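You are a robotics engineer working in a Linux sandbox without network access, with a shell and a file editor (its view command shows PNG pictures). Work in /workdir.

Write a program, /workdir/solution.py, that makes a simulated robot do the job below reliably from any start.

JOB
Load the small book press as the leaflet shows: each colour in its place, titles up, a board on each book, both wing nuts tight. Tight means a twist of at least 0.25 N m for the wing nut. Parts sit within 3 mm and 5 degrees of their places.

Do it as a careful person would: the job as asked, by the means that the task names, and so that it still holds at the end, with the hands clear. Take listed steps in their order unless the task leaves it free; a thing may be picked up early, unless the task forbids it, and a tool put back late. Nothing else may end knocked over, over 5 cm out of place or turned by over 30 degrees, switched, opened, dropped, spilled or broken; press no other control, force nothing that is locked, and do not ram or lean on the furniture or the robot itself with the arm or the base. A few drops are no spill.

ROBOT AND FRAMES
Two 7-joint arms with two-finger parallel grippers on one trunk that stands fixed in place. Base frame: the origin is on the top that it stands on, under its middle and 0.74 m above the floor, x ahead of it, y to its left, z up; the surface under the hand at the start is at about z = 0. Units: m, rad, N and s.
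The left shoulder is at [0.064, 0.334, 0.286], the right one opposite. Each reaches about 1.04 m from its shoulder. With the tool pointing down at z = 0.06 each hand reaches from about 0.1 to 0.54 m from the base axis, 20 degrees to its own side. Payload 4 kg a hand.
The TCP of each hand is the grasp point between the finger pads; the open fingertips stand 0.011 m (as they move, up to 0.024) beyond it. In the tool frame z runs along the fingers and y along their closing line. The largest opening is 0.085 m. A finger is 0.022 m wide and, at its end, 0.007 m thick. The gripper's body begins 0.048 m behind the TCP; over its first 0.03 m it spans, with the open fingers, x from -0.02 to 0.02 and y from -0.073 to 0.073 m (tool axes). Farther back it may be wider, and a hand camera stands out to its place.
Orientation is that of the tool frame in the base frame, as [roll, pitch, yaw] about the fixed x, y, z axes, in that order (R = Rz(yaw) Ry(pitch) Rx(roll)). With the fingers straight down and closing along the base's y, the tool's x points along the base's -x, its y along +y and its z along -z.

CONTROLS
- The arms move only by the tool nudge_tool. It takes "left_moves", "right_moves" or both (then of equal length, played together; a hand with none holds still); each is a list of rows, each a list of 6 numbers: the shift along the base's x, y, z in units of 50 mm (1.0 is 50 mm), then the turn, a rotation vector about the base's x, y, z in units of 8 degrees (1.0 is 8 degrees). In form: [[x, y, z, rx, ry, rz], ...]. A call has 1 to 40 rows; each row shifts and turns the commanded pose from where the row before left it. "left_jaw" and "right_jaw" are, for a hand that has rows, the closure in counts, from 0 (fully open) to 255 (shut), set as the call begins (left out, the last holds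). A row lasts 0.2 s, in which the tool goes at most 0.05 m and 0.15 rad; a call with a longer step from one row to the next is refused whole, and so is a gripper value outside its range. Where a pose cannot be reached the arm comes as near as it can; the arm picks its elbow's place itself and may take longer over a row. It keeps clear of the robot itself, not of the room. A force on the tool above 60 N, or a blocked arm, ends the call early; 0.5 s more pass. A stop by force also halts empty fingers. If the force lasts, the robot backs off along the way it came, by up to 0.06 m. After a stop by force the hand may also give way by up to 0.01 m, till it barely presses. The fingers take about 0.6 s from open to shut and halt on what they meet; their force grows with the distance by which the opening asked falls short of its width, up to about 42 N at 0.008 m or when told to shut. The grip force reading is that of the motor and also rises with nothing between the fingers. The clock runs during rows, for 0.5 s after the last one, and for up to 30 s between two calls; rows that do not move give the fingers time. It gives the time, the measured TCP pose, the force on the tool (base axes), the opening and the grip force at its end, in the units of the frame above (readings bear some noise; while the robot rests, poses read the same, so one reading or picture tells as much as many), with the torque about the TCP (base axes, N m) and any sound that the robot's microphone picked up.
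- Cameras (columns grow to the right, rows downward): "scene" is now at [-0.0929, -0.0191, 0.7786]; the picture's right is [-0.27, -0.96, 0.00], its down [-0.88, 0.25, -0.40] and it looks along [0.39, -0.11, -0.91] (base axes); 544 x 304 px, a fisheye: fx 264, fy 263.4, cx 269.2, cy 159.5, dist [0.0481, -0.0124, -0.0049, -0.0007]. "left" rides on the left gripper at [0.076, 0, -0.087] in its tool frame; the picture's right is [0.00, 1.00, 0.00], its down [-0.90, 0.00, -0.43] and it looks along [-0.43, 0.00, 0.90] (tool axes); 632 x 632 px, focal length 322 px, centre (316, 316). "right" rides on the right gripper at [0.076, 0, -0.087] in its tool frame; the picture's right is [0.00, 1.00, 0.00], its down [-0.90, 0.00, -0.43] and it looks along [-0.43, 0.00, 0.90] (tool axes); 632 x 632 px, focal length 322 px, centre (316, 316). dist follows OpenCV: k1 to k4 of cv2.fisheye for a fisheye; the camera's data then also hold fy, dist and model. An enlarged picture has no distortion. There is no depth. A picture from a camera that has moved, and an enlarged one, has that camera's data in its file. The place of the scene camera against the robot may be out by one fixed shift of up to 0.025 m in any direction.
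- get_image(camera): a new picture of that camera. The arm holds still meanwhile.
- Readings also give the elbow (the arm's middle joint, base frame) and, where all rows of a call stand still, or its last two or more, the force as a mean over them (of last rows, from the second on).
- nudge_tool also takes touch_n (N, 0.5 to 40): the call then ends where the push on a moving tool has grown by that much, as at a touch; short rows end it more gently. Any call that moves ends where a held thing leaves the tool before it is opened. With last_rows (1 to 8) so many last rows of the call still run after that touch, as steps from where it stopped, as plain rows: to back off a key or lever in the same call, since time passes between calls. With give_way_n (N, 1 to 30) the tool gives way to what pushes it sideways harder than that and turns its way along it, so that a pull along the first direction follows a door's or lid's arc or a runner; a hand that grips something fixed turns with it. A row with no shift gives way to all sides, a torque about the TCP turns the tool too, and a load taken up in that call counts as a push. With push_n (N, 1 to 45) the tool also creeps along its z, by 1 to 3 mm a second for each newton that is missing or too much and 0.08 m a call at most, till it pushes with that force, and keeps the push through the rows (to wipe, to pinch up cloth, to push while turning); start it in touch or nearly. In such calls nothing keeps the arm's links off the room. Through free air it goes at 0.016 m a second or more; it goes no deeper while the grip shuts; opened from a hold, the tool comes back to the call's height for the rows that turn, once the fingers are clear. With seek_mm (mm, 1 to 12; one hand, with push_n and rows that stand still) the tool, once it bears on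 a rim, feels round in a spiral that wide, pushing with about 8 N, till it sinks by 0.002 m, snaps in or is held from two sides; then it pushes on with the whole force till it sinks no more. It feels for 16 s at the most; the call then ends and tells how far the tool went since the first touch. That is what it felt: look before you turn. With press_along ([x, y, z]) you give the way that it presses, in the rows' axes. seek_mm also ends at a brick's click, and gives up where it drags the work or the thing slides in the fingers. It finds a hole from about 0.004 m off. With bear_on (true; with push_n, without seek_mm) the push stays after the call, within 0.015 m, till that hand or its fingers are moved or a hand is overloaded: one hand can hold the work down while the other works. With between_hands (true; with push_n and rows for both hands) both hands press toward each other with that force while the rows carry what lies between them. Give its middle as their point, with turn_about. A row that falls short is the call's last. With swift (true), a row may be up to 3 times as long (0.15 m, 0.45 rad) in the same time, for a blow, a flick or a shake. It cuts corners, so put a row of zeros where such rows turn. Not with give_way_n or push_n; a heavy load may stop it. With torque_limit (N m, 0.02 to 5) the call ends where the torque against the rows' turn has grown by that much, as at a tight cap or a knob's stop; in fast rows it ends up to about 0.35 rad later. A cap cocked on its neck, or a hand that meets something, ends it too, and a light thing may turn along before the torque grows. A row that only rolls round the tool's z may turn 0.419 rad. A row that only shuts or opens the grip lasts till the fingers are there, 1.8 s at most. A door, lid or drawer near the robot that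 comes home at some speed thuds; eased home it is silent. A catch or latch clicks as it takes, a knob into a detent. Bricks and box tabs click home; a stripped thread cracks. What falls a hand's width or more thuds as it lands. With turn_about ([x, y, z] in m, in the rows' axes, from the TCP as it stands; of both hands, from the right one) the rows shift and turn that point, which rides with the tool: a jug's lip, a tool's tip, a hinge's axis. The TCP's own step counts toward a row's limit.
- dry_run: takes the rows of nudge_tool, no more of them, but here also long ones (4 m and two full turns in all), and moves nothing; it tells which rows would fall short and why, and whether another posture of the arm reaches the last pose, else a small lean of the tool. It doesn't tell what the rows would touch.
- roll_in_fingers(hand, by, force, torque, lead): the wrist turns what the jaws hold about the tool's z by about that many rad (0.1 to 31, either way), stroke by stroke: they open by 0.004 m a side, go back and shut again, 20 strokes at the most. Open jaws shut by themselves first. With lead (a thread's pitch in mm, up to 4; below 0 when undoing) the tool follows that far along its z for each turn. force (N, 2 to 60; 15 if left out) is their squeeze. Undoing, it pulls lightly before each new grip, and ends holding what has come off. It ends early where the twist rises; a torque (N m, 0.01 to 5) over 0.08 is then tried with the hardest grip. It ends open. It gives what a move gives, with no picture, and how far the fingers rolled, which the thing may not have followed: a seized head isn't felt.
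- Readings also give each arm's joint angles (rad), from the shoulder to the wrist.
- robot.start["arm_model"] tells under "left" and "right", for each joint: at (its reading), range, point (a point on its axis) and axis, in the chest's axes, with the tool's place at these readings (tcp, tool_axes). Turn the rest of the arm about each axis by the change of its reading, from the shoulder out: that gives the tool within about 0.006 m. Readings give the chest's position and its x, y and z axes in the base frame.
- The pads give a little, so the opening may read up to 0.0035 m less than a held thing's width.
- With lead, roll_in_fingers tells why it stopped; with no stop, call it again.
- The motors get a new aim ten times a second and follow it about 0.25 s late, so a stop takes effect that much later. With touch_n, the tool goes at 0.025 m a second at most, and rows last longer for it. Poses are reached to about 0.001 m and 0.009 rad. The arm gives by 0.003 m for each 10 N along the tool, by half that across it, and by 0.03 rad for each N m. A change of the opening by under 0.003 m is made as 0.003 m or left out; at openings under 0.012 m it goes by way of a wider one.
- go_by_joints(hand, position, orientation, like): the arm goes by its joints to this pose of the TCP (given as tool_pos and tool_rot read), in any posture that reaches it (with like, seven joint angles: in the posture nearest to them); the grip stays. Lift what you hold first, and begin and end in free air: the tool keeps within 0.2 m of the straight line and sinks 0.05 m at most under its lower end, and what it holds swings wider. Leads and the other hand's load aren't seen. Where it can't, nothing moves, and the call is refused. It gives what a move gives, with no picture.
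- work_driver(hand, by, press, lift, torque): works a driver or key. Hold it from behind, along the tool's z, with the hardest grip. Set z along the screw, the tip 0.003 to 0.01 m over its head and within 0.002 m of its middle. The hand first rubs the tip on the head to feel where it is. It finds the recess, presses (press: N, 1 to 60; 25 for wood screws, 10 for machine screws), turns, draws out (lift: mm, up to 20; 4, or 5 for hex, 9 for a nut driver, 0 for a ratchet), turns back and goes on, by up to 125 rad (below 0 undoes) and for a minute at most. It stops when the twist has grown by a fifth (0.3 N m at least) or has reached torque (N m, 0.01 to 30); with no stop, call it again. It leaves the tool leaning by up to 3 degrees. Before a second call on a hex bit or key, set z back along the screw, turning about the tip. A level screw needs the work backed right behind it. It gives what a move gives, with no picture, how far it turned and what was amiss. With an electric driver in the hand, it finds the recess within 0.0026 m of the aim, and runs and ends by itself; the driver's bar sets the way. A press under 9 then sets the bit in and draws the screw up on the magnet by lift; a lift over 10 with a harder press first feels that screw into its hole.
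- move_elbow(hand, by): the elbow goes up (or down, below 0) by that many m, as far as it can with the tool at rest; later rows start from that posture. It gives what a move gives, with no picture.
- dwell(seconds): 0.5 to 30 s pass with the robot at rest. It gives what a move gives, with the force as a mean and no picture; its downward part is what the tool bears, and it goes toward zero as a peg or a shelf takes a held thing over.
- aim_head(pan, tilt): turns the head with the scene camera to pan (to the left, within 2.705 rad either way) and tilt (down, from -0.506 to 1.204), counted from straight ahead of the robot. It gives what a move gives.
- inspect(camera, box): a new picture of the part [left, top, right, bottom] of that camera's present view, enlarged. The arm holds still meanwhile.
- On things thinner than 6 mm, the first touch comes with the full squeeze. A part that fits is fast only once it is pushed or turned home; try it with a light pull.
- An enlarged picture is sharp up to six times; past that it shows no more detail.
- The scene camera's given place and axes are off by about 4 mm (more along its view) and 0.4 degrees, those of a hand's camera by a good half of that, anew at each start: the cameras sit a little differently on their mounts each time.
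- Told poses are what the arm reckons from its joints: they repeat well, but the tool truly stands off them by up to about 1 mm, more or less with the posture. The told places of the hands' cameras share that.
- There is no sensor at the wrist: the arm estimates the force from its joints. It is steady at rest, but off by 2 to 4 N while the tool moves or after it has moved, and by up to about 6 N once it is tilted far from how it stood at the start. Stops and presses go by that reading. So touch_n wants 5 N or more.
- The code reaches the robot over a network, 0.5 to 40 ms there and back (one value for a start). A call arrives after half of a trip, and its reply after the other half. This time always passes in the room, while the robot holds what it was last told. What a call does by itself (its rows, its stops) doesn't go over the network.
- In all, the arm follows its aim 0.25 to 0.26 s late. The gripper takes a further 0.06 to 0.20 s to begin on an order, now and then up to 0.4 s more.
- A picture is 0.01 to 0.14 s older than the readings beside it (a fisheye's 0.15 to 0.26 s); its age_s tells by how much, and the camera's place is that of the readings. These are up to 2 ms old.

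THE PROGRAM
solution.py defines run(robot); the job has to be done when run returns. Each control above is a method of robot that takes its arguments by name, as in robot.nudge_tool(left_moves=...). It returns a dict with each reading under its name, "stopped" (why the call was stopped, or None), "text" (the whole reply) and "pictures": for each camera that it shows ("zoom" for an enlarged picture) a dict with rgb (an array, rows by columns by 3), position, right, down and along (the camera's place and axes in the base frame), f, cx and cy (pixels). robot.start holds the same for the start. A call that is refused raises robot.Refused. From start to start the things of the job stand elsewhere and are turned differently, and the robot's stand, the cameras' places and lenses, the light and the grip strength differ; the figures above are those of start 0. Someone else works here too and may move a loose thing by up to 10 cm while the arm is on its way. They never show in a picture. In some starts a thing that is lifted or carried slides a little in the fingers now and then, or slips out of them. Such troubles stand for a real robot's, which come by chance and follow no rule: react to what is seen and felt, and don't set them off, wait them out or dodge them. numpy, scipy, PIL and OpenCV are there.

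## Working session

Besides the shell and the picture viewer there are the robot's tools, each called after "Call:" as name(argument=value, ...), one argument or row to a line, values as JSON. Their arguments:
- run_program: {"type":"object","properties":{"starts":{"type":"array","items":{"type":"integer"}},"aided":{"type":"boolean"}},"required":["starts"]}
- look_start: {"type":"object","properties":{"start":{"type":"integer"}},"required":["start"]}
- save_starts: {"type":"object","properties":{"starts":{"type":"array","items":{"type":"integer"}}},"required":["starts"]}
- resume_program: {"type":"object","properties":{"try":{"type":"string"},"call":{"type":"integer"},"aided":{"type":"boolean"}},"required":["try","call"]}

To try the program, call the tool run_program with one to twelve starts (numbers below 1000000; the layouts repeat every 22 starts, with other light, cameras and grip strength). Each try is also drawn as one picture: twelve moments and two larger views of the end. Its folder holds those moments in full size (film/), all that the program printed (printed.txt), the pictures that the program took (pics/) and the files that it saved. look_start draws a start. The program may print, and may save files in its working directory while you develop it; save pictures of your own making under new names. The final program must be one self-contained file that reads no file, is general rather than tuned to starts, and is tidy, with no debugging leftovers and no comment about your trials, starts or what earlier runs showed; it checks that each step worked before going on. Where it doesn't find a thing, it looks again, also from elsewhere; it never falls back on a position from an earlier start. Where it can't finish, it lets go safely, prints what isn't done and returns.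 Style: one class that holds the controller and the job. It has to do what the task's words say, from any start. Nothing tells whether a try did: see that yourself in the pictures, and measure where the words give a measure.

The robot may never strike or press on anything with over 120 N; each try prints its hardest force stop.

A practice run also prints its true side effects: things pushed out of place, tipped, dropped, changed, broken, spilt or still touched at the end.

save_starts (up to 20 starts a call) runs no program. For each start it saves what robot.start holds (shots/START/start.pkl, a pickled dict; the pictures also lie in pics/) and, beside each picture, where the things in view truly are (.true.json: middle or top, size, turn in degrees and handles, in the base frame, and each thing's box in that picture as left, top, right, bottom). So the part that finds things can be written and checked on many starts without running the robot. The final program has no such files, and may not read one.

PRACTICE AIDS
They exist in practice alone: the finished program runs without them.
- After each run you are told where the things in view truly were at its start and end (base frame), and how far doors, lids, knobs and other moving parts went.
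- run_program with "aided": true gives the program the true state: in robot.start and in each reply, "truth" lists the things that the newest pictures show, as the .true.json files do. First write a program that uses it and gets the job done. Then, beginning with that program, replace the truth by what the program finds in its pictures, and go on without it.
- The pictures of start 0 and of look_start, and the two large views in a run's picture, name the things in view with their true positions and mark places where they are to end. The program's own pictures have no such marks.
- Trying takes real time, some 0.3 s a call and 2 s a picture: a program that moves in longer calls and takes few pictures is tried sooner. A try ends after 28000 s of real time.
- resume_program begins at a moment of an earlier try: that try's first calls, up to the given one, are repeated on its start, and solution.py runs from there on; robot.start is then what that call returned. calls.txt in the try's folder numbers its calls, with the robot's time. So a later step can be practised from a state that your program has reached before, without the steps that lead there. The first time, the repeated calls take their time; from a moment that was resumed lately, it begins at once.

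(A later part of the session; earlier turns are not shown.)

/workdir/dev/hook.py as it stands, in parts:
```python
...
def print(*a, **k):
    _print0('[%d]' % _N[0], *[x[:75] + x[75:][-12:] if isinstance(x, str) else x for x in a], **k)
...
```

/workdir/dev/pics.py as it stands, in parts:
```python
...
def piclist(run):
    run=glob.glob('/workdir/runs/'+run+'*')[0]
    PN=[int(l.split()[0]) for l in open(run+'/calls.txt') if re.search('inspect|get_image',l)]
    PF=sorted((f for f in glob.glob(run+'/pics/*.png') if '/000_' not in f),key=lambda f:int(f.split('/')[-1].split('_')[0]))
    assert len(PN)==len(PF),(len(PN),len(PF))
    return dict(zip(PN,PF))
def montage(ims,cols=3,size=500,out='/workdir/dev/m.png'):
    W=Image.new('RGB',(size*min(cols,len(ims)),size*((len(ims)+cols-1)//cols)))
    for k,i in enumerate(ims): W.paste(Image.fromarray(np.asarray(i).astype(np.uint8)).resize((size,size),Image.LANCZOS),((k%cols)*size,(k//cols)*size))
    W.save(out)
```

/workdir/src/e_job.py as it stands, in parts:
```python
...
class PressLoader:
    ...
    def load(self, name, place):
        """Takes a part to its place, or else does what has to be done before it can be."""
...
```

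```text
[638]   stopped: in row 16 (left hand): the torque grew by the amount asked; the ded pose is 
[649]   stopped: in row 6 (left hand): the torque grew by the amount asked; the ced pose is n
[757] The press is loaded and both wing nuts are tight.
Jl14 | col -0.0,0.7/0.0/0.80 | g3.3@114 | g2.8@117 | g0.7@100 | g0.0@7 | g-0.6@83 | T0.87 | g-0.6@167 | T0.54 | g-0.6@83 | T0.88 | boa -1.1,0.7/0.4/1.00 | boa 0.6,0.5/0.2/1.00 | Jl757 least confirms [(0.13, 'bla', 248), (0.13, 'bla', 248), (0.13, 'bla', 248), (0.82, 'boa', 100)]
calls 757 cpu 62

start 87: the program ran to its end; ended at 1280 s after 658 calls; force stops 0; side effects: none; picture: runs/053_start87/film.png
truly, at the start (base frame, m): small book press middle [0.313, -0.1, 0.066], turned -162.0 degrees; miniature book middle [0.357, 0.157, 0.011], turned -85.0 degrees; pressing board middle [0.272, -0.328, 0.009], turned -92.0 degrees; miniature book middle [0.254, 0.233, 0.011], turned -90.0 degrees; pressing board middle [0.272, -0.41, 0.009], turned -89.0 degrees; miniature book middle [0.264, 0.069, 0.011], turned -86.0 degrees; pressing board middle [0.272, -0.492, 0.009], turned -87.0 degrees; miniature book middle [0.362, 0.075, 0.011], turned -85.0 degrees; pressing board middle [0.37, -0.328, 0.009], turned -92.0 degrees; miniature book middle [0.259, 0.151, 0.011], turned -90.0 degrees; pressing board middle [0.37, -0.41, 0.009], turned -89.0 degrees; miniature book middle [0.352, 0.239, 0.011], turned -86.0 degrees; pressing board middle [0.37, -0.492, 0.009], turned -87.0 degrees; press beam middle [0.453, -0.41, 0.013], turned -90.0 degrees; steel collar middle [0.435, 0.187, 0.009], turned -87.0 degrees; steel collar middle [0.438, 0.137, 0.009], turned -87.0 degrees
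truly, at the end (base frame, m): small book press middle [0.313, -0.1, 0.066], turned -162.0 degrees; miniature book middle [0.353, -0.087, 0.029], turned -162.0 degrees; pressing board middle [0.354, -0.087, 0.063], turned 18.0 degrees; miniature book middle [0.274, -0.113, 0.029], turned -162.0 degrees; pressing board middle [0.274, -0.113, 0.086], turned 18.0 degrees; miniature book middle [0.353, -0.086, 0.052], turned -162.0 degrees; pressing board middle [0.354, -0.086, 0.086], turned 18.0 degrees; miniature book middle [0.273, -0.114, 0.052], turned -162.0 degrees; pressing board middle [0.274, -0.113, 0.04], turned 18.0 degrees; miniature book middle [0.355, -0.086, 0.075], turned -162.0 degrees; pressing board middle [0.354, -0.087, 0.04], turned 18.0 degrees; miniature book middle [0.273, -0.113, 0.075], turned -162.0 degrees; pressing board middle [0.274, -0.112, 0.063], turned 18.0 degrees; press beam middle [0.314, -0.1, 0.099], turned 18.0 degrees; steel collar middle [0.41, -0.069, 0.113], turned -98.0 degrees; steel collar middle [0.217, -0.132, 0.113], turned -129.0 degrees
[42] survey 4s 17 least merit 0.82
[117] Setback: the right hand did not get to its aim (stopped in row 5 (right hanasured one).
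[129] hunt board [ 0.387 -0.493] 9s [([0.39, -0.489, 0.003], 0, 0.74)]
[229] Setback: the board is not where it was seen.
[241] hunt board [ 0.29  -0.494] 8s [([0.299, -0.509, 0.004], 1, 0.74)]
[261] Setback: the right hand did not get to its aim (stopped in row 9 (right hanasured one).
[275] hunt board [ 0.289 -0.383] 9s [([0.283, -0.402, 0.002], 0, 0.83)]
[398] Setback: the right hand did not get to its aim (stopped in row 5 (right hanasured one).
[410] hunt beam [ 0.453 -0.413] 3s [([0.47, -0.418, 0.002], 1, 0.96)]
[510] Setback: the left hand did not get to its aim (stopped in row 5 (left hand)asured one).
[522] hunt nut [0.432 0.248] 7s [([0.53, 0.271, 0.011], 89, 0.81)]
[600] Setback: the fingers met something beside the nut.
[608] rearrange nut False
[608] Setback: there is no way to grip the nut.
[616] Setback: the fingers met something beside the nut.
[624] rearrange nut False
[624] Setback: there is no way to grip the nut.
[632] Setback: the fingers met something beside the nut.
[640] rearrange nut False
[640] Setback: there is no way to grip the nut.
[648] Setback: the fingers met something beside the nut.
[656] rearrange nut False
[656] Setback: there is no way to grip the nut.
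[658] Not done: load the nut, tighten the wing nuts.
Jl14 | yel 0.2,1.5/0.1/1.00 | Jr265 | Jr307 | pur -1.5,0.2/0.1/0.99 | col 0.3,0.8/0.0/0.76 | col -0.4,1.0/0.0/0.73 | Jl658 least confirms [(0.15, 'boa', 229), (0.16, 'boa', 229), (0.29, 'boa', 229), (0.68, 'bea', 393)]
calls 658 cpu 85

start 88: the program ran to its end; ended at 1215 s after 698 calls; force stops 0; side effects: none; picture: runs/053_start88/film.png
truly, at the start (base frame, m): small book press middle [0.363, -0.128, 0.066], turned -91.0 degrees; miniature book middle [0.37, 0.17, 0.011], turned -88.0 degrees; pressing board middle [0.272, -0.328, 0.009], turned -92.0 degrees; miniature book middle [0.272, 0.252, 0.011], turned -93.0 degrees; pressing board middle [0.272, -0.41, 0.009], turned -89.0 degrees; miniature book middle [0.272, 0.088, 0.011], turned -89.0 degrees; pressing board middle [0.272, -0.492, 0.009], turned -87.0 degrees; miniature book middle [0.37, 0.088, 0.011], turned -88.0 degrees; pressing board middle [0.37, -0.328, 0.009], turned -92.0 degrees; miniature book middle [0.272, 0.17, 0.011], turned -93.0 degrees; pressing board middle [0.37, -0.41, 0.009], turned -89.0 degrees; miniature book middle [0.37, 0.252, 0.011], turned -89.0 degrees; pressing board middle [0.37, -0.492, 0.009], turned -87.0 degrees; press beam middle [0.453, -0.41, 0.013], turned -90.0 degrees; steel collar middle [0.45, 0.195, 0.009], turned -90.0 degrees; steel collar middle [0.45, 0.145, 0.009], turned -90.0 degrees
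truly, at the end (base frame, m): small book press middle [0.363, -0.128, 0.066], turned -91.0 degrees; miniature book middle [0.364, -0.085, 0.029], turned -91.0 degrees; pressing board middle [0.365, -0.085, 0.04], turned -92.0 degrees; miniature book middle [0.363, -0.17, 0.029], turned -92.0 degrees; pressing board middle [0.364, -0.086, 0.086], turned -91.0 degrees; miniature book middle [0.364, -0.086, 0.052], turned -92.0 degrees; pressing board middle [0.362, -0.17, 0.086], turned -91.0 degrees; miniature book middle [0.362, -0.171, 0.052], turned -91.0 degrees; pressing board middle [0.363, -0.171, 0.04], turned -92.0 degrees; miniature book middle [0.365, -0.086, 0.075], turned -92.0 degrees; pressing board middle [0.363, -0.17, 0.063], turned -91.0 degrees; miniature book middle [0.362, -0.17, 0.075], turned -91.0 degrees; pressing board middle [0.364, -0.086, 0.063], turned -91.0 degrees; press beam middle [0.364, -0.128, 0.099], turned 89.0 degrees; steel collar middle [0.361, -0.23, 0.113], turned -122.0 degrees; wing nut middle [0.365, -0.026, 0.13], turned 112.0 degrees
[42] survey 5s 17 least merit 0.80
[589]   stopped: in row 6 (right hand): the torque grew by the amount asked; the ded pose is 
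[604]   stopped: in row 15 (right hand): the torque grew by the amount asked; thended pose is
[698] The press is loaded and both wing nuts are tight.
Jl14 | bea 0.0,1.3/0.1/1.00 | col 0.7,0.6/0.0/0.80 | col -0.2,0.5/0.0/0.72 | Jl506 | g3.3@90 | g2.8@92 | Jr569 | g0.7@74 | g-0.6@166 | g-0.3@114 | T0.82 | g-0.4@178 | T0.91 | g-0.3@113 | T0.93 | boa 0.7,0.6/0.1/1.00 | boa 0.5,0.1/0.7/1.00 | Jr698 least confirms [(0.72, 'nut', 448), (0.82, 'boa', 90), (0.82, 'boa', 110), (0.82, 'boa', 176)]
calls 698 cpu 33

start 90: the program ran to its end; ended at 2452 s after 1162 calls; force stops 0; side effects: none; picture: runs/053_start90/film.png
truly, at the start (base frame, m): small book press middle [0.334, -0.116, 0.066], turned 149.0 degrees; miniature book middle [0.365, 0.163, 0.011], turned -88.0 degrees; pressing board middle [0.271, -0.335, 0.009], turned -92.0 degrees; miniature book middle [0.267, 0.246, 0.011], turned -93.0 degrees; pressing board middle [0.27, -0.417, 0.009], turned -89.0 degrees; miniature book middle [0.266, 0.082, 0.011], turned -89.0 degrees; pressing board middle [0.27, -0.499, 0.009], turned -87.0 degrees; miniature book middle [0.364, 0.081, 0.011], turned -88.0 degrees; pressing board middle [0.369, -0.336, 0.009], turned -92.0 degrees; miniature book middle [0.267, 0.164, 0.011], turned -93.0 degrees; pressing board middle [0.368, -0.418, 0.009], turned -89.0 degrees; miniature book middle [0.365, 0.245, 0.011], turned -89.0 degrees; pressing board middle [0.368, -0.5, 0.009], turned -87.0 degrees; press beam middle [0.451, -0.418, 0.013], turned -90.0 degrees; steel collar middle [0.445, 0.188, 0.009], turned -90.0 degrees; steel collar middle [0.444, 0.138, 0.009], turned -90.0 degrees
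truly, at the end (base frame, m): small book press middle [0.334, -0.117, 0.066], turned 148.0 degrees; miniature book middle [0.37, -0.139, 0.029], turned 148.0 degrees; pressing board middle [0.371, -0.138, 0.04], turned -32.0 degrees; miniature book middle [0.299, -0.094, 0.029], turned 148.0 degrees; pressing board middle [0.299, -0.094, 0.086], turned -31.0 degrees; miniature book middle [0.37, -0.139, 0.052], turned 148.0 degrees; pressing board middle [0.371, -0.138, 0.086], turned -31.0 degrees; miniature book middle [0.299, -0.094, 0.052], turned 148.0 degrees; pressing board middle [0.37, -0.138, 0.063], turned -32.0 degrees; miniature book middle [0.371, -0.138, 0.075], turned 148.0 degrees; pressing board middle [0.299, -0.095, 0.063], turned -31.0 degrees; miniature book middle [0.299, -0.094, 0.075], turned 148.0 degrees; pressing board middle [0.3, -0.094, 0.04], turned -32.0 degrees; press beam middle [0.335, -0.116, 0.099], turned -32.0 degrees; steel collar middle [0.248, -0.063, 0.113], turned -122.0 degrees; wing nut middle [0.247, -0.063, 0.13], turned -126.0 degrees
2] Setback: the left hand did not get to its aim (stopped in row 8 (left hand)asured one).
[254] hunt black [0.381 0.235] 9s [([0.397, 0.253, 0.017], 180, 0.88)]
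[264] rearrange black False
[279] rearrange nut True
[291] hunt nut [0.366 0.163] 8s [([0.365, 0.163, 0.004], 3, 0.9)]
[316] rearrange black True
[328] hunt black [0.357 0.231] 8s [([0.364, 0.24, 0.04], 90, 0.85)]
[353] rearrange black True
[365] hunt black [0.346 0.214] 18s [([0.362, 0.241, 0.004], 0, 0.93)]
[445] Setback: the beam is not where it was seen.
[457] hunt beam [ 0.449 -0.418] 3s [([0.422, -0.426, 0.003], 0, 0.88)]
[554] Setback: the left hand did not get to its aim (stopped in row 4 (left hand)asured one).
[566] hunt nut [0.444 0.077] 7s [([0.506, 0.069, 0.01], 90, 0.82)]
[582] Setback: the left hand did not get to its aim (stopped in row 9 (left hand)asured one).
[594] hunt nut [0.366 0.135] 7s [([0.506, 0.069, 0.01], 90, 0.82)]
[615] rearrange nut True
[627] hunt nut [0.441 0.077] 6s [([0.437, 0.079, 0.004], 1, 0.93)]
[699] survey 1s 0 least merit 1.00
[705] hunt nut [0.451 0.098] 5s []
[711] hunt nut [0.358 0.098] 5s []
[725] hunt nut [ 0.451 -0.051] 12s []
[735] hunt nut [ 0.358 -0.051] 13s []
[741] hunt nut [0.451 0.248] 5s []
[752] hunt nut [0.266 0.098] 6s [([0.167, 0.139, 0.01], 90, 0.92)]
[767] rearrange nut True
[779] hunt nut [0.268 0.083] 11s [([0.271, 0.088, 0.004], 1, 0.94)]
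[795] Setback: the left hand did not get to its aim (stopped in row 5 (left hand)asured one).
[807] hunt nut [0.27  0.089] 11s [([0.269, 0.111, 0.014], 90, 0.9)]
[828] rearrange nut True
[840] hunt nut [0.271 0.087] 10s [([0.27, 0.088, 0.004], 1, 0.92)]
[856] Setback: the left hand did not get to its aim (stopped in row 6 (left hand)asured one).
[868] hunt nut [0.271 0.089] 10s [([0.271, 0.097, 0.014], 90, 0.9)]
[889] rearrange nut True
[901] hunt nut [0.362 0.084] 5s [([0.368, 0.091, 0.003], 1, 0.98)]
[1050]   stopped: in row 11 (right hand): the torque grew by the amount asked; thended pose is
[1060]   stopped: in row 6 (right hand): the torque grew by the amount asked; the ded pose is 
[1162] The press is loaded and both wing nuts are tight.
Jl14 | boa -0.7,-1.2/0.1/1.00 | Jl397 | Jr501 | col -0.2,0.6/0.0/0.78 | Jl694 | Jl971 | g3.2@150 | g2.7@148 | g0.7@162 | g-0.0@75 | g-1.2@42 | T1.12 | g-0.6@56 | T0.76 | g-0.9@42 | T0.83 | boa -0.5,-0.6/0.3/1.00 | Jr1159 | boa -0.3,-0.8/0.4/0.85 least confirms [(0.07, 'bea', 445), (0.09, 'bea', 445), (0.11, 'bea', 445), (0.76, 'nut', 854)]
calls 1162 cpu 219

start 91: the program ran to its end; ended at 1627 s after 880 calls; force stops 0; side effects: none; picture: runs/053_start91/film.png
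truly, at the start (base frame, m): small book press middle [0.352, 0.204, 0.066], turned -38.0 degrees; miniature book middle [0.37, 0.47, 0.011], turned -88.0 degrees; pressing board middle [0.259, -0.026, 0.009], turned -91.0 degrees; miniature book middle [0.272, 0.552, 0.011], turned -93.0 degrees; pressing board middle [0.261, -0.107, 0.009], turned -88.0 degrees; miniature book middle [0.272, 0.388, 0.011], turned -89.0 degrees; pressing board middle [0.262, -0.189, 0.009], turned -86.0 degrees; miniature book middle [0.37, 0.388, 0.011], turned -88.0 degrees; pressing board middle [0.357, -0.024, 0.009], turned -91.0 degrees; miniature book middle [0.272, 0.47, 0.011], turned -93.0 degrees; pressing board middle [0.358, -0.106, 0.009], turned -88.0 degrees; miniature book middle [0.37, 0.552, 0.011], turned -89.0 degrees; pressing board middle [0.36, -0.188, 0.009], turned -86.0 degrees; press beam middle [0.441, -0.104, 0.013], turned -89.0 degrees; steel collar middle [0.45, 0.495, 0.009], turned -90.0 degrees; steel collar middle [0.45, 0.445, 0.009], turned -90.0 degrees
truly, at the end (base frame, m): small book press middle [0.352, 0.204, 0.066], turned -38.0 degrees; miniature book middle [0.319, 0.229, 0.029], turned -38.0 degrees; pressing board middle [0.318, 0.229, 0.04], turned -38.0 degrees; miniature book middle [0.386, 0.178, 0.029], turned -38.0 degrees; pressing board middle [0.318, 0.229, 0.086], turned -38.0 degrees; miniature book middle [0.319, 0.229, 0.052], turned -38.0 degrees; pressing board middle [0.385, 0.179, 0.063], turned -38.0 degrees; miniature book middle [0.386, 0.178, 0.052], turned -37.0 degrees; pressing board middle [0.318, 0.229, 0.063], turned -38.0 degrees; miniature book middle [0.319, 0.23, 0.075], turned -38.0 degrees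; pressing board middle [0.385, 0.179, 0.086], turned -38.0 degrees; miniature book middle [0.386, 0.179, 0.075], turned -38.0 degrees; pressing board middle [0.385, 0.178, 0.04], turned -38.0 degrees; press beam middle [0.352, 0.205, 0.099], turned -38.0 degrees; steel collar middle [0.271, 0.266, 0.113], turned -139.0 degrees; steel collar middle [0.433, 0.141, 0.113], turned -158.0 degrees
[42] survey 5s 17 least merit 0.68
[52] Setback: the left hand did not get to its aim (stopped in row 14 (left handasured one).
[64] hunt red [0.32  0.292] 11s [([0.357, 0.376, 0.033], 179, 0.81)]
[85] rearrange red True
[97] hunt red [0.349 0.456] 13s [([0.348, 0.464, 0.041], 90, 0.79)]
[118] rearrange red True
[130] hunt red [0.366 0.472] 17s [([0.371, 0.469, 0.004], 1, 0.91)]
[294] Setback: the board is not where it was seen.
[306] hunt board [ 0.341 -0.107] 9s [([0.38, -0.198, 0.004], 1, 0.99)]
[744]   stopped: in row 8 (left hand): the torque grew by the amount asked; the ced pose is n
[757]   stopped: in row 12 (left hand): the torque grew by the amount asked; the ded pose is 
[880] The press is loaded and both wing nuts are tight.
Jl14 | gre 1.4,0.8/0.6/0.95 | gre 1.4,0.9/0.4/0.95 | Jl286 | Jr360 | col 0.1,-0.5/0.0/0.78 | col 0.8,0.1/0.0/0.76 | g3.3@146 | Jl687 | g2.8@141 | g0.7@115 | Jl748 | g0.3@19 | g-0.3@25 | T0.46 | g-0.7@101 | T1.01 | g-0.3@24 | T0.73 | boa 0.1,-0.3/0.1/1.00 | boa -0.6,0.9/0.3/1.00 least confirms [(0.0, 'boa', 294), (0.03, 'boa', 294), (0.03, 'boa', 294), (0.76, 'red', 78)]
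calls 880 cpu 89

start 92: the program ran to its end; ended at 1876 s after 946 calls; force stops 0; side effects: none; picture: runs/053_start92/film.png
truly, at the start (base frame, m): small book press middle [0.306, -0.188, 0.066], turned -23.0 degrees; miniature book middle [0.36, 0.108, 0.011], turned -91.0 degrees; pressing board middle [0.254, -0.37, 0.009], turned -100.0 degrees; miniature book middle [0.267, 0.195, 0.011], turned -96.0 degrees; pressing board middle [0.243, -0.451, 0.009], turned -97.0 degrees; miniature book middle [0.258, 0.031, 0.011], turned -92.0 degrees; pressing board middle [0.231, -0.532, 0.009], turned -95.0 degrees; miniature book middle [0.356, 0.026, 0.011], turned -91.0 degrees; pressing board middle [0.351, -0.383, 0.009], turned -100.0 degrees; miniature book middle [0.262, 0.113, 0.011], turned -96.0 degrees; pressing board middle [0.34, -0.465, 0.009], turned -97.0 degrees; miniature book middle [0.364, 0.19, 0.011], turned -92.0 degrees; pressing board middle [0.328, -0.546, 0.009], turned -95.0 degrees; press beam middle [0.422, -0.476, 0.013], turned -98.0 degrees; steel collar middle [0.441, 0.129, 0.009], turned -93.0 degrees; steel collar middle [0.439, 0.079, 0.009], turned -93.0 degrees
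truly, at the end (base frame, m): small book press middle [0.305, -0.188, 0.066], turned -23.0 degrees; miniature book middle [0.267, -0.17, 0.029], turned -23.0 degrees; pressing board middle [0.344, -0.204, 0.04], turned -23.0 degrees; miniature book middle [0.343, -0.204, 0.029], turned -23.0 degrees; pressing board middle [0.267, -0.171, 0.086], turned -23.0 degrees; miniature book middle [0.267, -0.172, 0.052], turned -23.0 degrees; pressing board middle [0.344, -0.204, 0.086], turned -23.0 degrees; miniature book middle [0.345, -0.204, 0.052], turned -23.0 degrees; pressing board middle [0.267, -0.17, 0.04], turned -23.0 degrees; miniature book middle [0.266, -0.171, 0.075], turned -23.0 degrees; pressing board middle [0.267, -0.172, 0.063], turned -23.0 degrees; pressing board middle [0.345, -0.204, 0.063], turned -23.0 degrees; press beam middle [0.306, -0.187, 0.099], turned -23.0 degrees; steel collar middle [0.4, -0.228, 0.113], turned -117.0 degrees; steel collar middle [0.212, -0.148, 0.113], turned -146.0 degrees; wing nut middle [0.212, -0.148, 0.13], turned 112.0 degrees
[55] survey 6s 16 least merit 0.79
[304] survey 1s 5 least merit 0.79
[314] hunt board [0.241 0.047] 8s []
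[328] hunt board [ 0.241 -0.102] 10s []
[334] hunt board [0.241 0.195] 8s []
[345] hunt board [0.343 0.047] 8s []
[357] hunt board [ 0.241 -0.25 ] 9s []
[368] hunt board [ 0.343 -0.102] 9s []
[374] hunt board [0.343 0.195] 8s []
[381] hunt board [ 0.343 -0.25 ] 9s []
[396] hunt board [0.445 0.047] 8s []
[402] hunt board [ 0.445 -0.102] 9s []
[417] hunt board [ 0.241 -0.398] 8s []
[429] hunt board [0.445 0.195] 8s []
[448] hunt board [ 0.445 -0.25 ] 10s []
[466] hunt board [ 0.343 -0.398] 8s []
[484] hunt board [ 0.445 -0.398] 8s []
[494] hunt board [ 0.241 -0.547] 7s [([0.23, -0.533, 0.005], 0, 1.0)]
[821]   stopped: in row 6 (right hand): the torque grew by the amount asked; the ded pose is 
[839]   stopped: in row 7 (right hand): the torque grew by the amount asked; the ded pose is 
[849]   stopped: in row 5 (right hand): the torque grew by the amount asked; the ded pose is 
[946] The press is loaded and both wing nuts are tight.
Jr5 | Jl15 | Jl181 | Jl347 | Jr419 | bea -5.0,0.5/0.2/0.95 | bea -1.3,0.6/0.1/0.84 | Jr558 | col 0.4,-1.2/0.0/0.79 | col 0.1,0.1/0.0/0.79 | Jl732 | g3.3@83 | Jr765 | g2.7@157 | g0.7@47 | Jr825 | g-0.0@63 | g3.7@121 | Jr853 | g-0.4@78 | T0.68 | g-0.2@112 | T0.88 | g-0.6@79 | T1.14 | boa 0.9,-0.3/0.3/1.00 | boa 0.0,0.9/0.5/1.00 least confirms [(0.67, 'boa', 121), (0.82, 'boa', 186), (0.82, 'boa', 499), (0.83, 'boa', 124)]
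calls 946 cpu 182

start 93: the program ran to its end; ended at 1322 s after 736 calls; force stops 0; side effects: none; picture: runs/053_start93/film.png
truly, at the start (base frame, m): small book press middle [0.357, -0.136, 0.066], turned 176.0 degrees; miniature book middle [0.37, 0.12, 0.011], turned -88.0 degrees; pressing board middle [0.269, -0.375, 0.009], turned -92.0 degrees; miniature book middle [0.272, 0.202, 0.011], turned -93.0 degrees; pressing board middle [0.268, -0.457, 0.009], turned -89.0 degrees; miniature book middle [0.272, 0.038, 0.011], turned -89.0 degrees; pressing board middle [0.268, -0.539, 0.009], turned -87.0 degrees; miniature book middle [0.37, 0.038, 0.011], turned -88.0 degrees; pressing board middle [0.367, -0.375, 0.009], turned -92.0 degrees; miniature book middle [0.272, 0.12, 0.011], turned -93.0 degrees; pressing board middle [0.366, -0.457, 0.009], turned -89.0 degrees; miniature book middle [0.37, 0.202, 0.011], turned -89.0 degrees; pressing board middle [0.366, -0.539, 0.009], turned -87.0 degrees; press beam middle [0.449, -0.458, 0.013], turned -90.0 degrees; steel collar middle [0.45, 0.145, 0.009], turned -90.0 degrees; steel collar middle [0.45, 0.095, 0.009], turned -90.0 degrees
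truly, at the end (base frame, m): small book press middle [0.357, -0.135, 0.066], turned 176.0 degrees; miniature book middle [0.399, -0.138, 0.029], turned 176.0 degrees; pressing board middle [0.399, -0.137, 0.04], turned -4.0 degrees; pressing board middle [0.399, -0.138, 0.086], turned -4.0 degrees; miniature book middle [0.4, -0.138, 0.052], turned 176.0 degrees; pressing board middle [0.315, -0.132, 0.086], turned -4.0 degrees; miniature book middle [0.315, -0.132, 0.052], turned 176.0 degrees; pressing board middle [0.316, -0.132, 0.04], turned -4.0 degrees; miniature book middle [0.4, -0.139, 0.075], turned 176.0 degrees; pressing board middle [0.399, -0.137, 0.063], turned -4.0 degrees; miniature book middle [0.316, -0.131, 0.075], turned 175.0 degrees; pressing board middle [0.315, -0.132, 0.063], turned -4.0 degrees; press beam middle [0.357, -0.135, 0.1], turned -4.0 degrees; steel collar middle [0.255, -0.128, 0.113], turned -124.0 degrees; wing nut middle [0.256, -0.128, 0.13], turned -94.0 degrees; wing nut middle [0.459, -0.143, 0.13], turned 100.0 degrees
[41] survey 4s 17 least merit 0.82
[259] Setback: the board is not where it was seen.
[271] hunt board [ 0.287 -0.537] 8s [([0.358, -0.546, 0.003], 0, 1.0)]
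[616]   stopped: in row 5 (right hand): the torque grew by the amount asked; the ded pose is 
[631]   stopped: in row 8 (right hand): the torque grew by the amount asked; the ded pose is 
[736] The press is loaded and both wing nuts are tight.
boa -0.1,-1.4/0.2/1.00 | Jr124 | col 0.1,0.4/0.0/0.79 | col 0.2,0.2/0.0/0.80 | Jl532 | g3.3@101 | g2.5@102 | Jr598 | g0.7@83 | g0.3@94 | Jr635 | g-0.6@101 | T0.66 | g-0.2@94 | T0.74 | g-0.2@100 | T0.72 | boa -0.4,-0.6/0.5/1.00 | boa -0.0,-0.1/0.0/1.00 least confirms [(0.1, 'boa', 259), (0.2, 'boa', 259), (0.2, 'boa', 259), (0.82, 'boa', 87)]
calls 736 cpu 45

start 94: the program ran to its end; ended at 1269 s after 700 calls; force stops 0; side effects: none; picture: runs/053_start94/film.png
truly, at the start (base frame, m): small book press middle [0.363, -0.11, 0.066], turned 59.0 degrees; miniature book middle [0.37, 0.17, 0.011], turned -88.0 degrees; pressing board middle [0.255, -0.332, 0.009], turned -88.0 degrees; miniature book middle [0.272, 0.252, 0.011], turned -93.0 degrees; pressing board middle [0.262, -0.414, 0.009], turned -85.0 degrees; miniature book middle [0.272, 0.088, 0.011], turned -89.0 degrees; pressing board middle [0.268, -0.495, 0.009], turned -83.0 degrees; miniature book middle [0.37, 0.088, 0.011], turned -88.0 degrees; pressing board middle [0.353, -0.324, 0.009], turned -88.0 degrees; miniature book middle [0.272, 0.17, 0.011], turned -93.0 degrees; pressing board middle [0.359, -0.406, 0.009], turned -85.0 degrees; miniature book middle [0.37, 0.252, 0.011], turned -89.0 degrees; pressing board middle [0.366, -0.488, 0.009], turned -83.0 degrees; press beam middle [0.442, -0.4, 0.013], turned -86.0 degrees; steel collar middle [0.45, 0.195, 0.009], turned -90.0 degrees; steel collar middle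 [0.45, 0.145, 0.009], turned -90.0 degrees
truly, at the end (base frame, m): small book press middle [0.363, -0.11, 0.066], turned 59.0 degrees; miniature book middle [0.341, -0.147, 0.029], turned 59.0 degrees; pressing board middle [0.341, -0.147, 0.063], turned -121.0 degrees; pressing board middle [0.385, -0.074, 0.086], turned -121.0 degrees; miniature book middle [0.342, -0.147, 0.052], turned 59.0 degrees; pressing board middle [0.342, -0.146, 0.086], turned -121.0 degrees; miniature book middle [0.384, -0.074, 0.052], turned 59.0 degrees; pressing board middle [0.343, -0.147, 0.04], turned -120.0 degrees; miniature book middle [0.342, -0.146, 0.075], turned 59.0 degrees; pressing board middle [0.385, -0.075, 0.04], turned -121.0 degrees; miniature book middle [0.385, -0.073, 0.075], turned 59.0 degrees; pressing board middle [0.385, -0.074, 0.063], turned -121.0 degrees; press beam middle [0.363, -0.111, 0.1], turned 59.0 degrees; steel collar middle [0.414, -0.023, 0.113], turned -91.0 degrees; steel collar middle [0.31, -0.197, 0.113], turned -121.0 degrees; wing nut middle [0.311, -0.198, 0.129], turned 88.0 degrees
[48] survey 5s 17 least merit 0.67
[582]   stopped: in row 7 (right hand): the torque grew by the amount asked; the ded pose is 
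[599]   stopped: in row 6 (right hand): the torque grew by the amount asked; the ded pose is 
[700] The press is loaded and both wing nuts are tight.
Jr5 | Jl15 | boa 0.5,-1.5/0.4/1.00 | Jl176 | pur -1.1,-0.7/0.1/1.00 | bla 1.3,-0.1/0.0/1.00 | bea -1.2,-0.7/0.2/0.96 | col 0.0,-0.3/0.0/0.73 | col -0.4,0.3/0.0/0.71 | Jl507 | g3.2@161 | g2.8@149 | g0.7@149 | Jr586 | g0.1@44 | g-0.4@86 | T0.92 | g-0.0@29 | T0.71 | g-0.4@87 | T0.80 | boa -1.0,-0.4/0.1/0.99 | boa 0.4,-0.6/0.2/1.00 least confirms [(0.82, 'boa', 201), (0.82, 'boa', 265), (0.82, 'boa', 287), (0.82, 'pur', 222)]
calls 700 cpu 52

start 95: the program ran to its end; ended at 1315 s after 732 calls; force stops 0; side effects: none; picture: runs/053_start95/film.png
truly, at the start (base frame, m): small book press middle [0.377, -0.128, 0.066], turned -83.0 degrees; miniature book middle [0.381, 0.148, 0.011], turned 92.0 degrees; pressing board middle [0.272, -0.328, 0.009], turned -92.0 degrees; miniature book middle [0.26, 0.232, 0.011], turned -91.0 degrees; pressing board middle [0.272, -0.41, 0.009], turned -89.0 degrees; miniature book middle [0.266, 0.068, 0.011], turned -87.0 degrees; pressing board middle [0.272, -0.492, 0.009], turned -87.0 degrees; miniature book middle [0.364, 0.072, 0.011], turned -86.0 degrees; pressing board middle [0.37, -0.328, 0.009], turned -92.0 degrees; miniature book middle [0.263, 0.15, 0.011], turned -91.0 degrees; pressing board middle [0.37, -0.41, 0.009], turned -89.0 degrees; miniature book middle [0.357, 0.236, 0.011], turned -87.0 degrees; pressing board middle [0.37, -0.492, 0.009], turned -87.0 degrees; press beam middle [0.453, -0.41, 0.013], turned -90.0 degrees; steel collar middle [0.44, 0.182, 0.009], turned -88.0 degrees; steel collar middle [0.442, 0.132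, 0.009], turned -88.0 degrees
truly, at the end (base frame, m): small book press middle [0.376, -0.129, 0.066], turned -83.0 degrees; miniature book middle [0.373, -0.087, 0.029], turned -83.0 degrees; pressing board middle [0.372, -0.088, 0.086], turned -83.0 degrees; miniature book middle [0.38, -0.17, 0.029], turned -83.0 degrees; pressing board middle [0.381, -0.171, 0.086], turned -83.0 degrees; miniature book middle [0.371, -0.087, 0.052], turned -83.0 degrees; pressing board middle [0.372, -0.088, 0.04], turned -83.0 degrees; miniature book middle [0.38, -0.171, 0.052], turned -83.0 degrees; pressing board middle [0.381, -0.171, 0.04], turned -83.0 degrees; miniature book middle [0.371, -0.086, 0.075], turned -83.0 degrees; pressing board middle [0.381, -0.171, 0.063], turned -84.0 degrees; miniature book middle [0.381, -0.171, 0.075], turned -84.0 degrees; pressing board middle [0.372, -0.087, 0.063], turned -83.0 degrees; press beam middle [0.376, -0.128, 0.099], turned 97.0 degrees; steel collar middle [0.387, -0.231, 0.113], turned -112.0 degrees; wing nut middle [0.388, -0.23, 0.129], turned -177.0 degrees
[42] survey 4s 17 least merit 0.81
[154] Setback: the yellow is not where it was seen.
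[166] hunt yellow [0.383 0.073] 18s [([0.337, 0.084, 0.003], 1, 1.0)]
[612]   stopped: in row 4 (right hand): the torque grew by the amount asked; the ded pose is 
[629]   stopped: in row 14 (right hand): the torque grew by the amount asked; thended pose is
[732] The press is loaded and both wing nuts are tight.
Jl14 | boa 1.0,0.9/0.0/1.00 | bla 1.2,-0.6/0.2/1.00 | boa 1.2,0.6/0.2/0.99 | col 0.1,0.6/0.0/0.76 | Jl532 | g3.2@104 | g2.8@100 | g0.7@96 | g-0.2@171 | g-0.3@141 | T0.82 | g-0.5@2 | T0.97 | g-0.6@139 | T0.60 | boa 1.0,1.0/0.2/1.00 | boa 1.0,0.8/0.0/1.00 | Jr732 least confirms [(0.0, 'yel', 154), (0.0, 'yel', 154), (0.19, 'yel', 154), (0.69, 'boa', 284)]
calls 732 cpu 57
```

```bash
cd /workdir && ls runs/053_start87/pics | tail -30; python - <<'E'
import pickle,numpy as np
L=pickle.load(open('runs/053_start87/log.pkl','rb'))
for n,name,a,r in L['log']:
    if (506<=n<=511 or 592<=n<=610) and isinstance(r,dict):
        print(n,name,{k:(len(v) if isinstance(v,list) else v) for k,v in a.items()},r.get('left_tool_pos'),r.get('left_tool_rot'),r.get('left_contact_force'),r.get('left_grip_width'),(r.get('stopped') or '')[:70])
E
cat dev/pics.py | head -30
```

```text
670_zoom.json
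670_zoom.png
673_zoom.json
673_zoom.png
677_zoom.json
677_zoom.png
679_zoom.json
679_zoom.png
681_zoom.json
681_zoom.png
687_zoom.json
687_zoom.png
690_zoom.json
690_zoom.png
694_zoom.json
694_zoom.png
696_zoom.json
696_zoom.png
698_zoom.json
698_zoom.png
703_zoom.json
703_zoom.png
706_zoom.json
706_zoom.png
710_zoom.json
710_zoom.png
712_zoom.json
712_zoom.png
714_zoom.json
714_zoom.png
506 nudge_tool {'left_moves': 2} [0.4322, 0.248, 0.1004] [-3.138, -0.009, -1.506] [1.9, 0.2, 1.0] 0.0304 
507 nudge_tool {'left_moves': 19, 'touch_n': 7} [0.4325, 0.2473, 0.0302] [3.142, 0.004, -1.494] [1.3, -1.8, 0.1] 0.0304 
508 inspect {'camera': 'left', 'box': 4} None None None None 
509 nudge_tool {'left_moves': 3, 'left_jaw': 223} [0.4325, 0.2473, 0.0301] [3.142, 0.004, -1.494] [1.7, -1.6, 0.1] 0.0207 
510 nudge_tool {'left_moves': 18} [0.4325, 0.2482, 0.1561] [-3.14, 0.002, -1.494] [1.8, 0.3, 0.5] 0.0104 stopped in row 5 (left hand): the held thing left the tool; the comman
511 nudge_tool {'left_moves': 3, 'left_jaw': 163} [0.4324, 0.2482, 0.1561] [-3.14, 0.002, -1.494] [1.7, 0.3, 0.9] 0.0304 
592 nudge_tool {'left_moves': 4} [0.4103, -0.0679, 0.19] [-3.14, -0.003, -1.253] [2.3, 0.3, -0.1] 0.058 
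593 dry_run {'left_moves': 12} None None None None 
594 nudge_tool {'left_moves': 15, 'left_jaw': 85} [0.512, 0.2603, 0.1904] [2.995, -0.016, -2.667] [1.5, -0.8, 0.0] 0.058 
595 nudge_tool {'left_moves': 2} [0.513, 0.259, 0.19] [2.993, -0.016, -2.658] [1.2, -0.9, -0.4] 0.058 
596 nudge_tool {'left_moves': 20, 'touch_n': 10} [0.5129, 0.2587, 0.0971] [2.993, -0.016, -2.658] [1.5, -0.6, 0.8] 0.058 
597 inspect {'camera': 'left', 'box': 4} None None None None 
598 nudge_tool {'left_moves': 2} [0.513, 0.2587, 0.0973] [2.993, -0.016, -2.658] [1.6, -0.8, 1.0] 0.058 
599 nudge_tool {'left_moves': 19, 'touch_n': 7} [0.514, 0.2583, 0.0504] [2.998, -0.018, -2.671] [0.0, -1.4, 4.3] 0.0564 stopped in row 15 (left hand): the force on the tool changed by as muc
600 inspect {'camera': 'left', 'box': 4} None None None None 
601 nudge_tool {'left_moves': 3, 'left_jaw': 85} [0.5124, 0.2588, 0.0487] [2.997, -0.019, -2.669] [1.4, -1.3, 1.7] 0.056 
602 nudge_tool {'left_moves': 5} [0.5129, 0.2586, 0.1195] [3.0, -0.016, -2.662] [1.8, -1.2, 1.1] 0.056 
603 nudge_tool {'left_moves': 20, 'left_jaw': 0} [0.2928, -0.0997, 0.1895] [3.136, 0.0, 3.103] [0.2, -0.1, 1.3] 0.0851 
604 inspect {'camera': 'left', 'box': 4} None None None None 
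605 nudge_tool {'left_moves': 21, 'left_jaw': 0} [0.3237, -0.1176, 0.1902] [-3.138, 0.004, -1.048] [1.5, 0.0, 0.2] 0.0851 
606 inspect {'camera': 'left', 'box': 4} None None None None 
607 nudge_tool {'left_moves': 21, 'left_jaw': 0} [0.3229, -0.0813, 0.1898] [3.138, -0.004, 1.093] [1.5, -1.0, 0.3] 0.0851 
608 inspect {'camera': 'left', 'box': 4} None None None None 
609 dry_run {'left_moves': 15} None None None None 
610 nudge_tool {'left_moves': 35, 'left_jaw': 85} [0.512, 0.261, 0.1903] [3.011, -0.012, -2.665] [1.4, -1.2, 1.7] 0.0572 
"""helpers: pictures of a run without hook, by call number"""
import glob,json,re,numpy as np,cv2
from PIL import Image
def piclist(run):
    run=glob.glob('/workdir/runs/'+run+'*')[0]
    PN=[int(l.split()[0]) for l in open(run+'/calls.txt') if re.search('inspect|get_image',l)]
    PF=sorted((f for f in glob.glob(run+'/pics/*.png') if '/000_' not in f),key=lambda f:int(f.split('/')[-1].split('_')[0]))
    assert len(PN)==len(PF),(len(PN),len(PF))
    return dict(zip(PN,PF))
def montage(ims,cols=3,size=500,out='/workdir/dev/m.png'):
    W=Image.new('RGB',(size*min(cols,len(ims)),size*((len(ims)+cols-1)//cols)))
    for k,i in enumerate(ims): W.paste(Image.fromarray(np.asarray(i).astype(np.uint8)).resize((size,size),Image.LANCZOS),((k%cols)*size,(k//cols)*size))
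    W.save(out)
```

View /workdir/runs/053_start87/film.png

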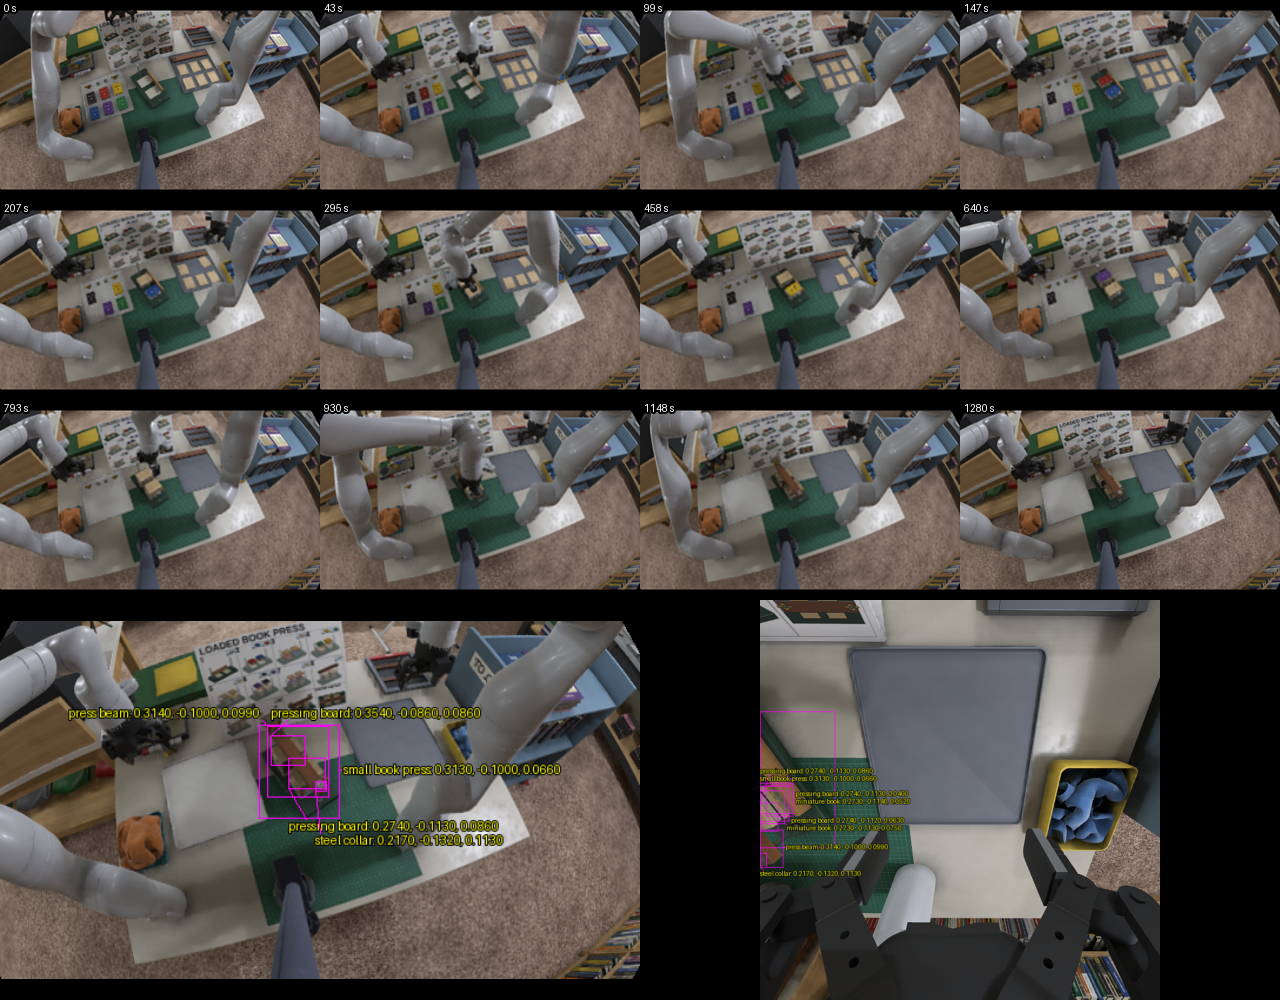

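```bash
cd /workdir && python - <<'E'
import sys; sys.path.insert(0,'dev')
from pics import *
P=piclist('053_start87')
cs=[c for c in sorted(P) if 511<=c<=524]+[597,600]
print(cs)
montage([Image.open(P[c]).convert('RGB') for c in cs],cols=4,size=400)
E
cat src/d_grip.py
```

```text
[514, 516, 518, 520, 522, 524, 597, 600]


# ---------------------------------------------------------------- the hand's shape, and grips

def fingertip(width):
    """How far the fingertips stand beyond the TCP at an opening."""
    link = 57.15 * MM
    return np.sqrt(link ** 2 - (width / 2 - 5 * MM) ** 2) - 32.1 * MM


def hand_boxes(width):
    """The gripper as boxes in the tool's frame; its body and its camera come last."""
    h, t = width / 2 / MM, fingertip(width) / MM
    finger = [([-11, h, t - 39], [11, h + 7.5, t]), ([-8, h + 7, t - 39], [8, h + 13, t - 12]),
              ([-13.5, h + 1, t - 66], [13.5, h + 27, t - 38]),
              ([-19.5, h - 3, t - 75], [19.5, h + 15, t - 43]),
              ([-13.5, 20, -100], [13.5, 54 + 0.45 * h, -48])]
    boxes = finger + [([a[0], -b[1], a[2]], [b[0], -a[1], b[2]]) for a, b in finger]
    boxes += [([-19, -25, -80], [19, 25, -53]), ([-38, -45, -340], [38, 45, -78]),
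              ([38, -26, -135], [104, 26, -74])]
    return np.array(boxes) * MM


@lru_cache(None)
def hand_corners(width):
    return np.array([list(product(*box.T)) for box in hand_boxes(width)])


def hide(view, points):
    """Marks what lies behind a convex body as out of sight."""
    uv = pixels(view, carry(inv(view.camera), points))
    hidden = np.zeros(view.clear.shape, np.uint8)
    cv2.fillConvexPoly(hidden, cv2.convexHull(np.clip(uv, -2e4, 2e4).astype(np.int32)), 1)
    view.clear = view.clear & (cv2.dilate(hidden, np.ones((7, 7), np.uint8)) == 0)


def past_fence(view, press):
    """A view of the press's load, of which the fence hides some from a camera behind it."""
    if carry(inv(press), view.camera[:3, 3])[1] > FENCE_Y:
        hide(view, box_of(press @ frame(0, FENCE_Y, BASE[2]), FENCE))
    return view


def clearance(tool, width, points):
    """How near the hand comes to any of the points."""
    points = carry(inv(tool), points)
    points = points[(np.abs(points[:, 1]) < 0.09) & (np.abs(points[:, 0] - 0.03) < 0.09), None]
    boxes = hand_boxes(width)
    outside = np.maximum(np.maximum(boxes[:, 0] - points, points - boxes[:, 1]), 0)
    return np.linalg.norm(outside, axis=-1).min(initial=0.02)


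def grip_at(tips, width, awkward, exact=False):
    """A way to hold a part, given by the pose of the fingertips' ends in its frame: the tool's pose,
    the width, how awkward it is, and whether the part can be put into the press with it."""
    return SimpleNamespace(pose=tips @ frame(z=fingertip(width)) @ DOWN, width=width, awkward=awkward, exact=exact)


def side_grips(kind):
    """The grips on a part's sides, from above or from below."""
    x, y, z = SIZE[kind]
    spans = {"collar": [(yaw, x) for yaw in range(0, 180, 30)], "beam": [(0, y)], "nut": [(0, y)]}.get(kind, [(90, x), (0, y)])
    offsets = (0, -10, 10, -20, 20) if kind in SLABS else (0, -20, 20) if kind == "beam" else (0,)
    leans = (0, -8, 8, -15, 15, -22, 22, -33, 33, -45, 45, -90, 90)
    for (yaw, width), end, offset, lean, shallow, roll in product(spans, (0, 180), offsets, leans, (0, 2), (0, 180)):
        slant, steep = np.sin(lean * DEG), abs(lean) > 25
        rise = z / 2 if abs(lean) == 90 else TIP_RISE[kind] + (shallow + 11 * abs(slant)) * MM
        tips = turned(kind, roll) @ frame(yaw=(yaw + end) * DEG) @ screw([(offset - 10 * slant * steep) * MM, 0, rise], [0, lean * DEG, 0])
        awkward = abs(offset) / 40 + min(abs(lean) / 15, 1) ** 2 + abs(lean) / 90 + shallow + 2 * (width != spans[0][1])
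        yield grip_at(tips, width, awkward, lean == 0 if kind == "nut" else not steep)


def face_grips(kind):
    """The grips on the faces of a part that stands on an edge."""
    for yaw, roll in product(range(0, 360, 30 if kind == "collar" else 180 if kind == "beam" else 90), (90, -90)):
        x, y, z = SIZE[kind]
        edge = (x if yaw % 180 else y) / 2
        yield grip_at(screw([0, 0, z / 2], [0, 0, yaw * DEG]) @ screw([0, 0, 0], [roll * DEG, 0, 0]) @ frame(z=edge - 11 * MM), z, 2)


def wing_grips():
    """The grips across the tips of a nut's wings, from any side, at which the pads cover both tips well."""
    reach, height = WING[2]
    for end, skew, lean, aside, depth in product((90, 270), (0, -7, 7, -14, 14), range(0, 360, 15), (0, -4, 4), (4, 6, 7.5, 9)):
        axes = frame(z=height, yaw=(end + skew) * DEG) @ screw([0, 0, 0], [0, lean * DEG, 0])
        off_x, _, off_z = np.abs(carry(inv(axes), [reach, np.sign(skew) * WING_HALF, height])) / MM
        cover = min(11 - abs(aside) - off_x, depth - off_z - abs(skew) / 10)
        if cover > 3.9:
            yield grip_at(axes @ frame(aside * MM, 0, -depth * MM), 2 * reach, 4 + abs(skew) / 30 - cover / 3)


@lru_cache(None)
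def grips(kind):
    return [*side_grips(kind), *(wing_grips() if kind == "nut" else face_grips(kind))]


def crowding(tool, width, floor, points):
    """What a grip costs for coming near the points, or near the floor that the part rests on."""
    if carry(tool, hand_corners(width))[..., 2].min() < floor + 1 * MM:
        return NO_WAY
    points = points[points[:, 2] > floor + 4 * MM]
    gap = min(clearance(tool, opening, points) for opening in (width, width + 10 * MM))
    return 4 * max(0, 1 - gap / (6 * MM)) ** 2 + NO_WAY * (gap < 1.5 * MM)


def overhead(tool):
    """A pose, raised if it is lower than things are carried."""
    return raised(tool, max(0, CARRY_HEIGHT - tool[2, 3]))


def lean_and_yaw(tool):
    """How a tool leans about the base's x and y from pointing down, and how it is turned before that."""
    lean = np.cross([0, 0, -1], tool[:3, 2]) / np.sinc(tilt_of(tool @ DOWN) / np.pi)
    return np.r_[lean[:2], yaw_of(screw([0, 0, 0], -lean) @ tool)]


def from_shoulder(hand, tool):
    """Where the wrist's bend is from the shoulder."""
    return carry(tool, [0, 0, -WRIST_BACK]) - SHOULDER * [1, HANDS[hand], 1]


def bearing(hand, tool):
    x, y, _ = from_shoulder(hand, tool)
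    return np.arctan2(y, x)


def wrist_roll(hand, tool):
    return wrap(yaw_of(tool) - bearing(hand, tool))


def strain(hand, tool):
    """About 0 for a pose that the arm takes with ease, and over NO_WAY for one that it cannot take."""
    reach = np.linalg.norm(from_shoulder(hand, tool))
    spare = min(reach - WRIST_RANGE[0], WRIST_RANGE[1] - reach)
    roll, lean = abs(wrist_roll(hand, tool)), tilt_of(tool @ DOWN)
    if spare < 0 or roll > 2.85 or lean > 58 * DEG:
        return 2 * NO_WAY
    return max(0, 1 - spare / 0.02) ** 2 + (roll / 2.6) ** 6 + (lean / (50 * DEG)) ** 4


def pointing_down(hand, point, roll):
    """The tool's pose at a point with a given roll of the wrist, moved into the arm's reach if need be."""
    tool = frame(*point) @ DOWN
    x, y, z = from_shoulder(hand, tool)
    least, most = np.sqrt(np.maximum((WRIST_RANGE + np.array([0.02, -0.02])) ** 2 - z ** 2, 0))
    shift = np.array([x, y]) * (np.clip(np.hypot(x, y), least, most) / np.hypot(x, y) - 1)
    return frame(*shift) @ frame(*point, bearing(hand, tool) + roll) @ DOWN
```

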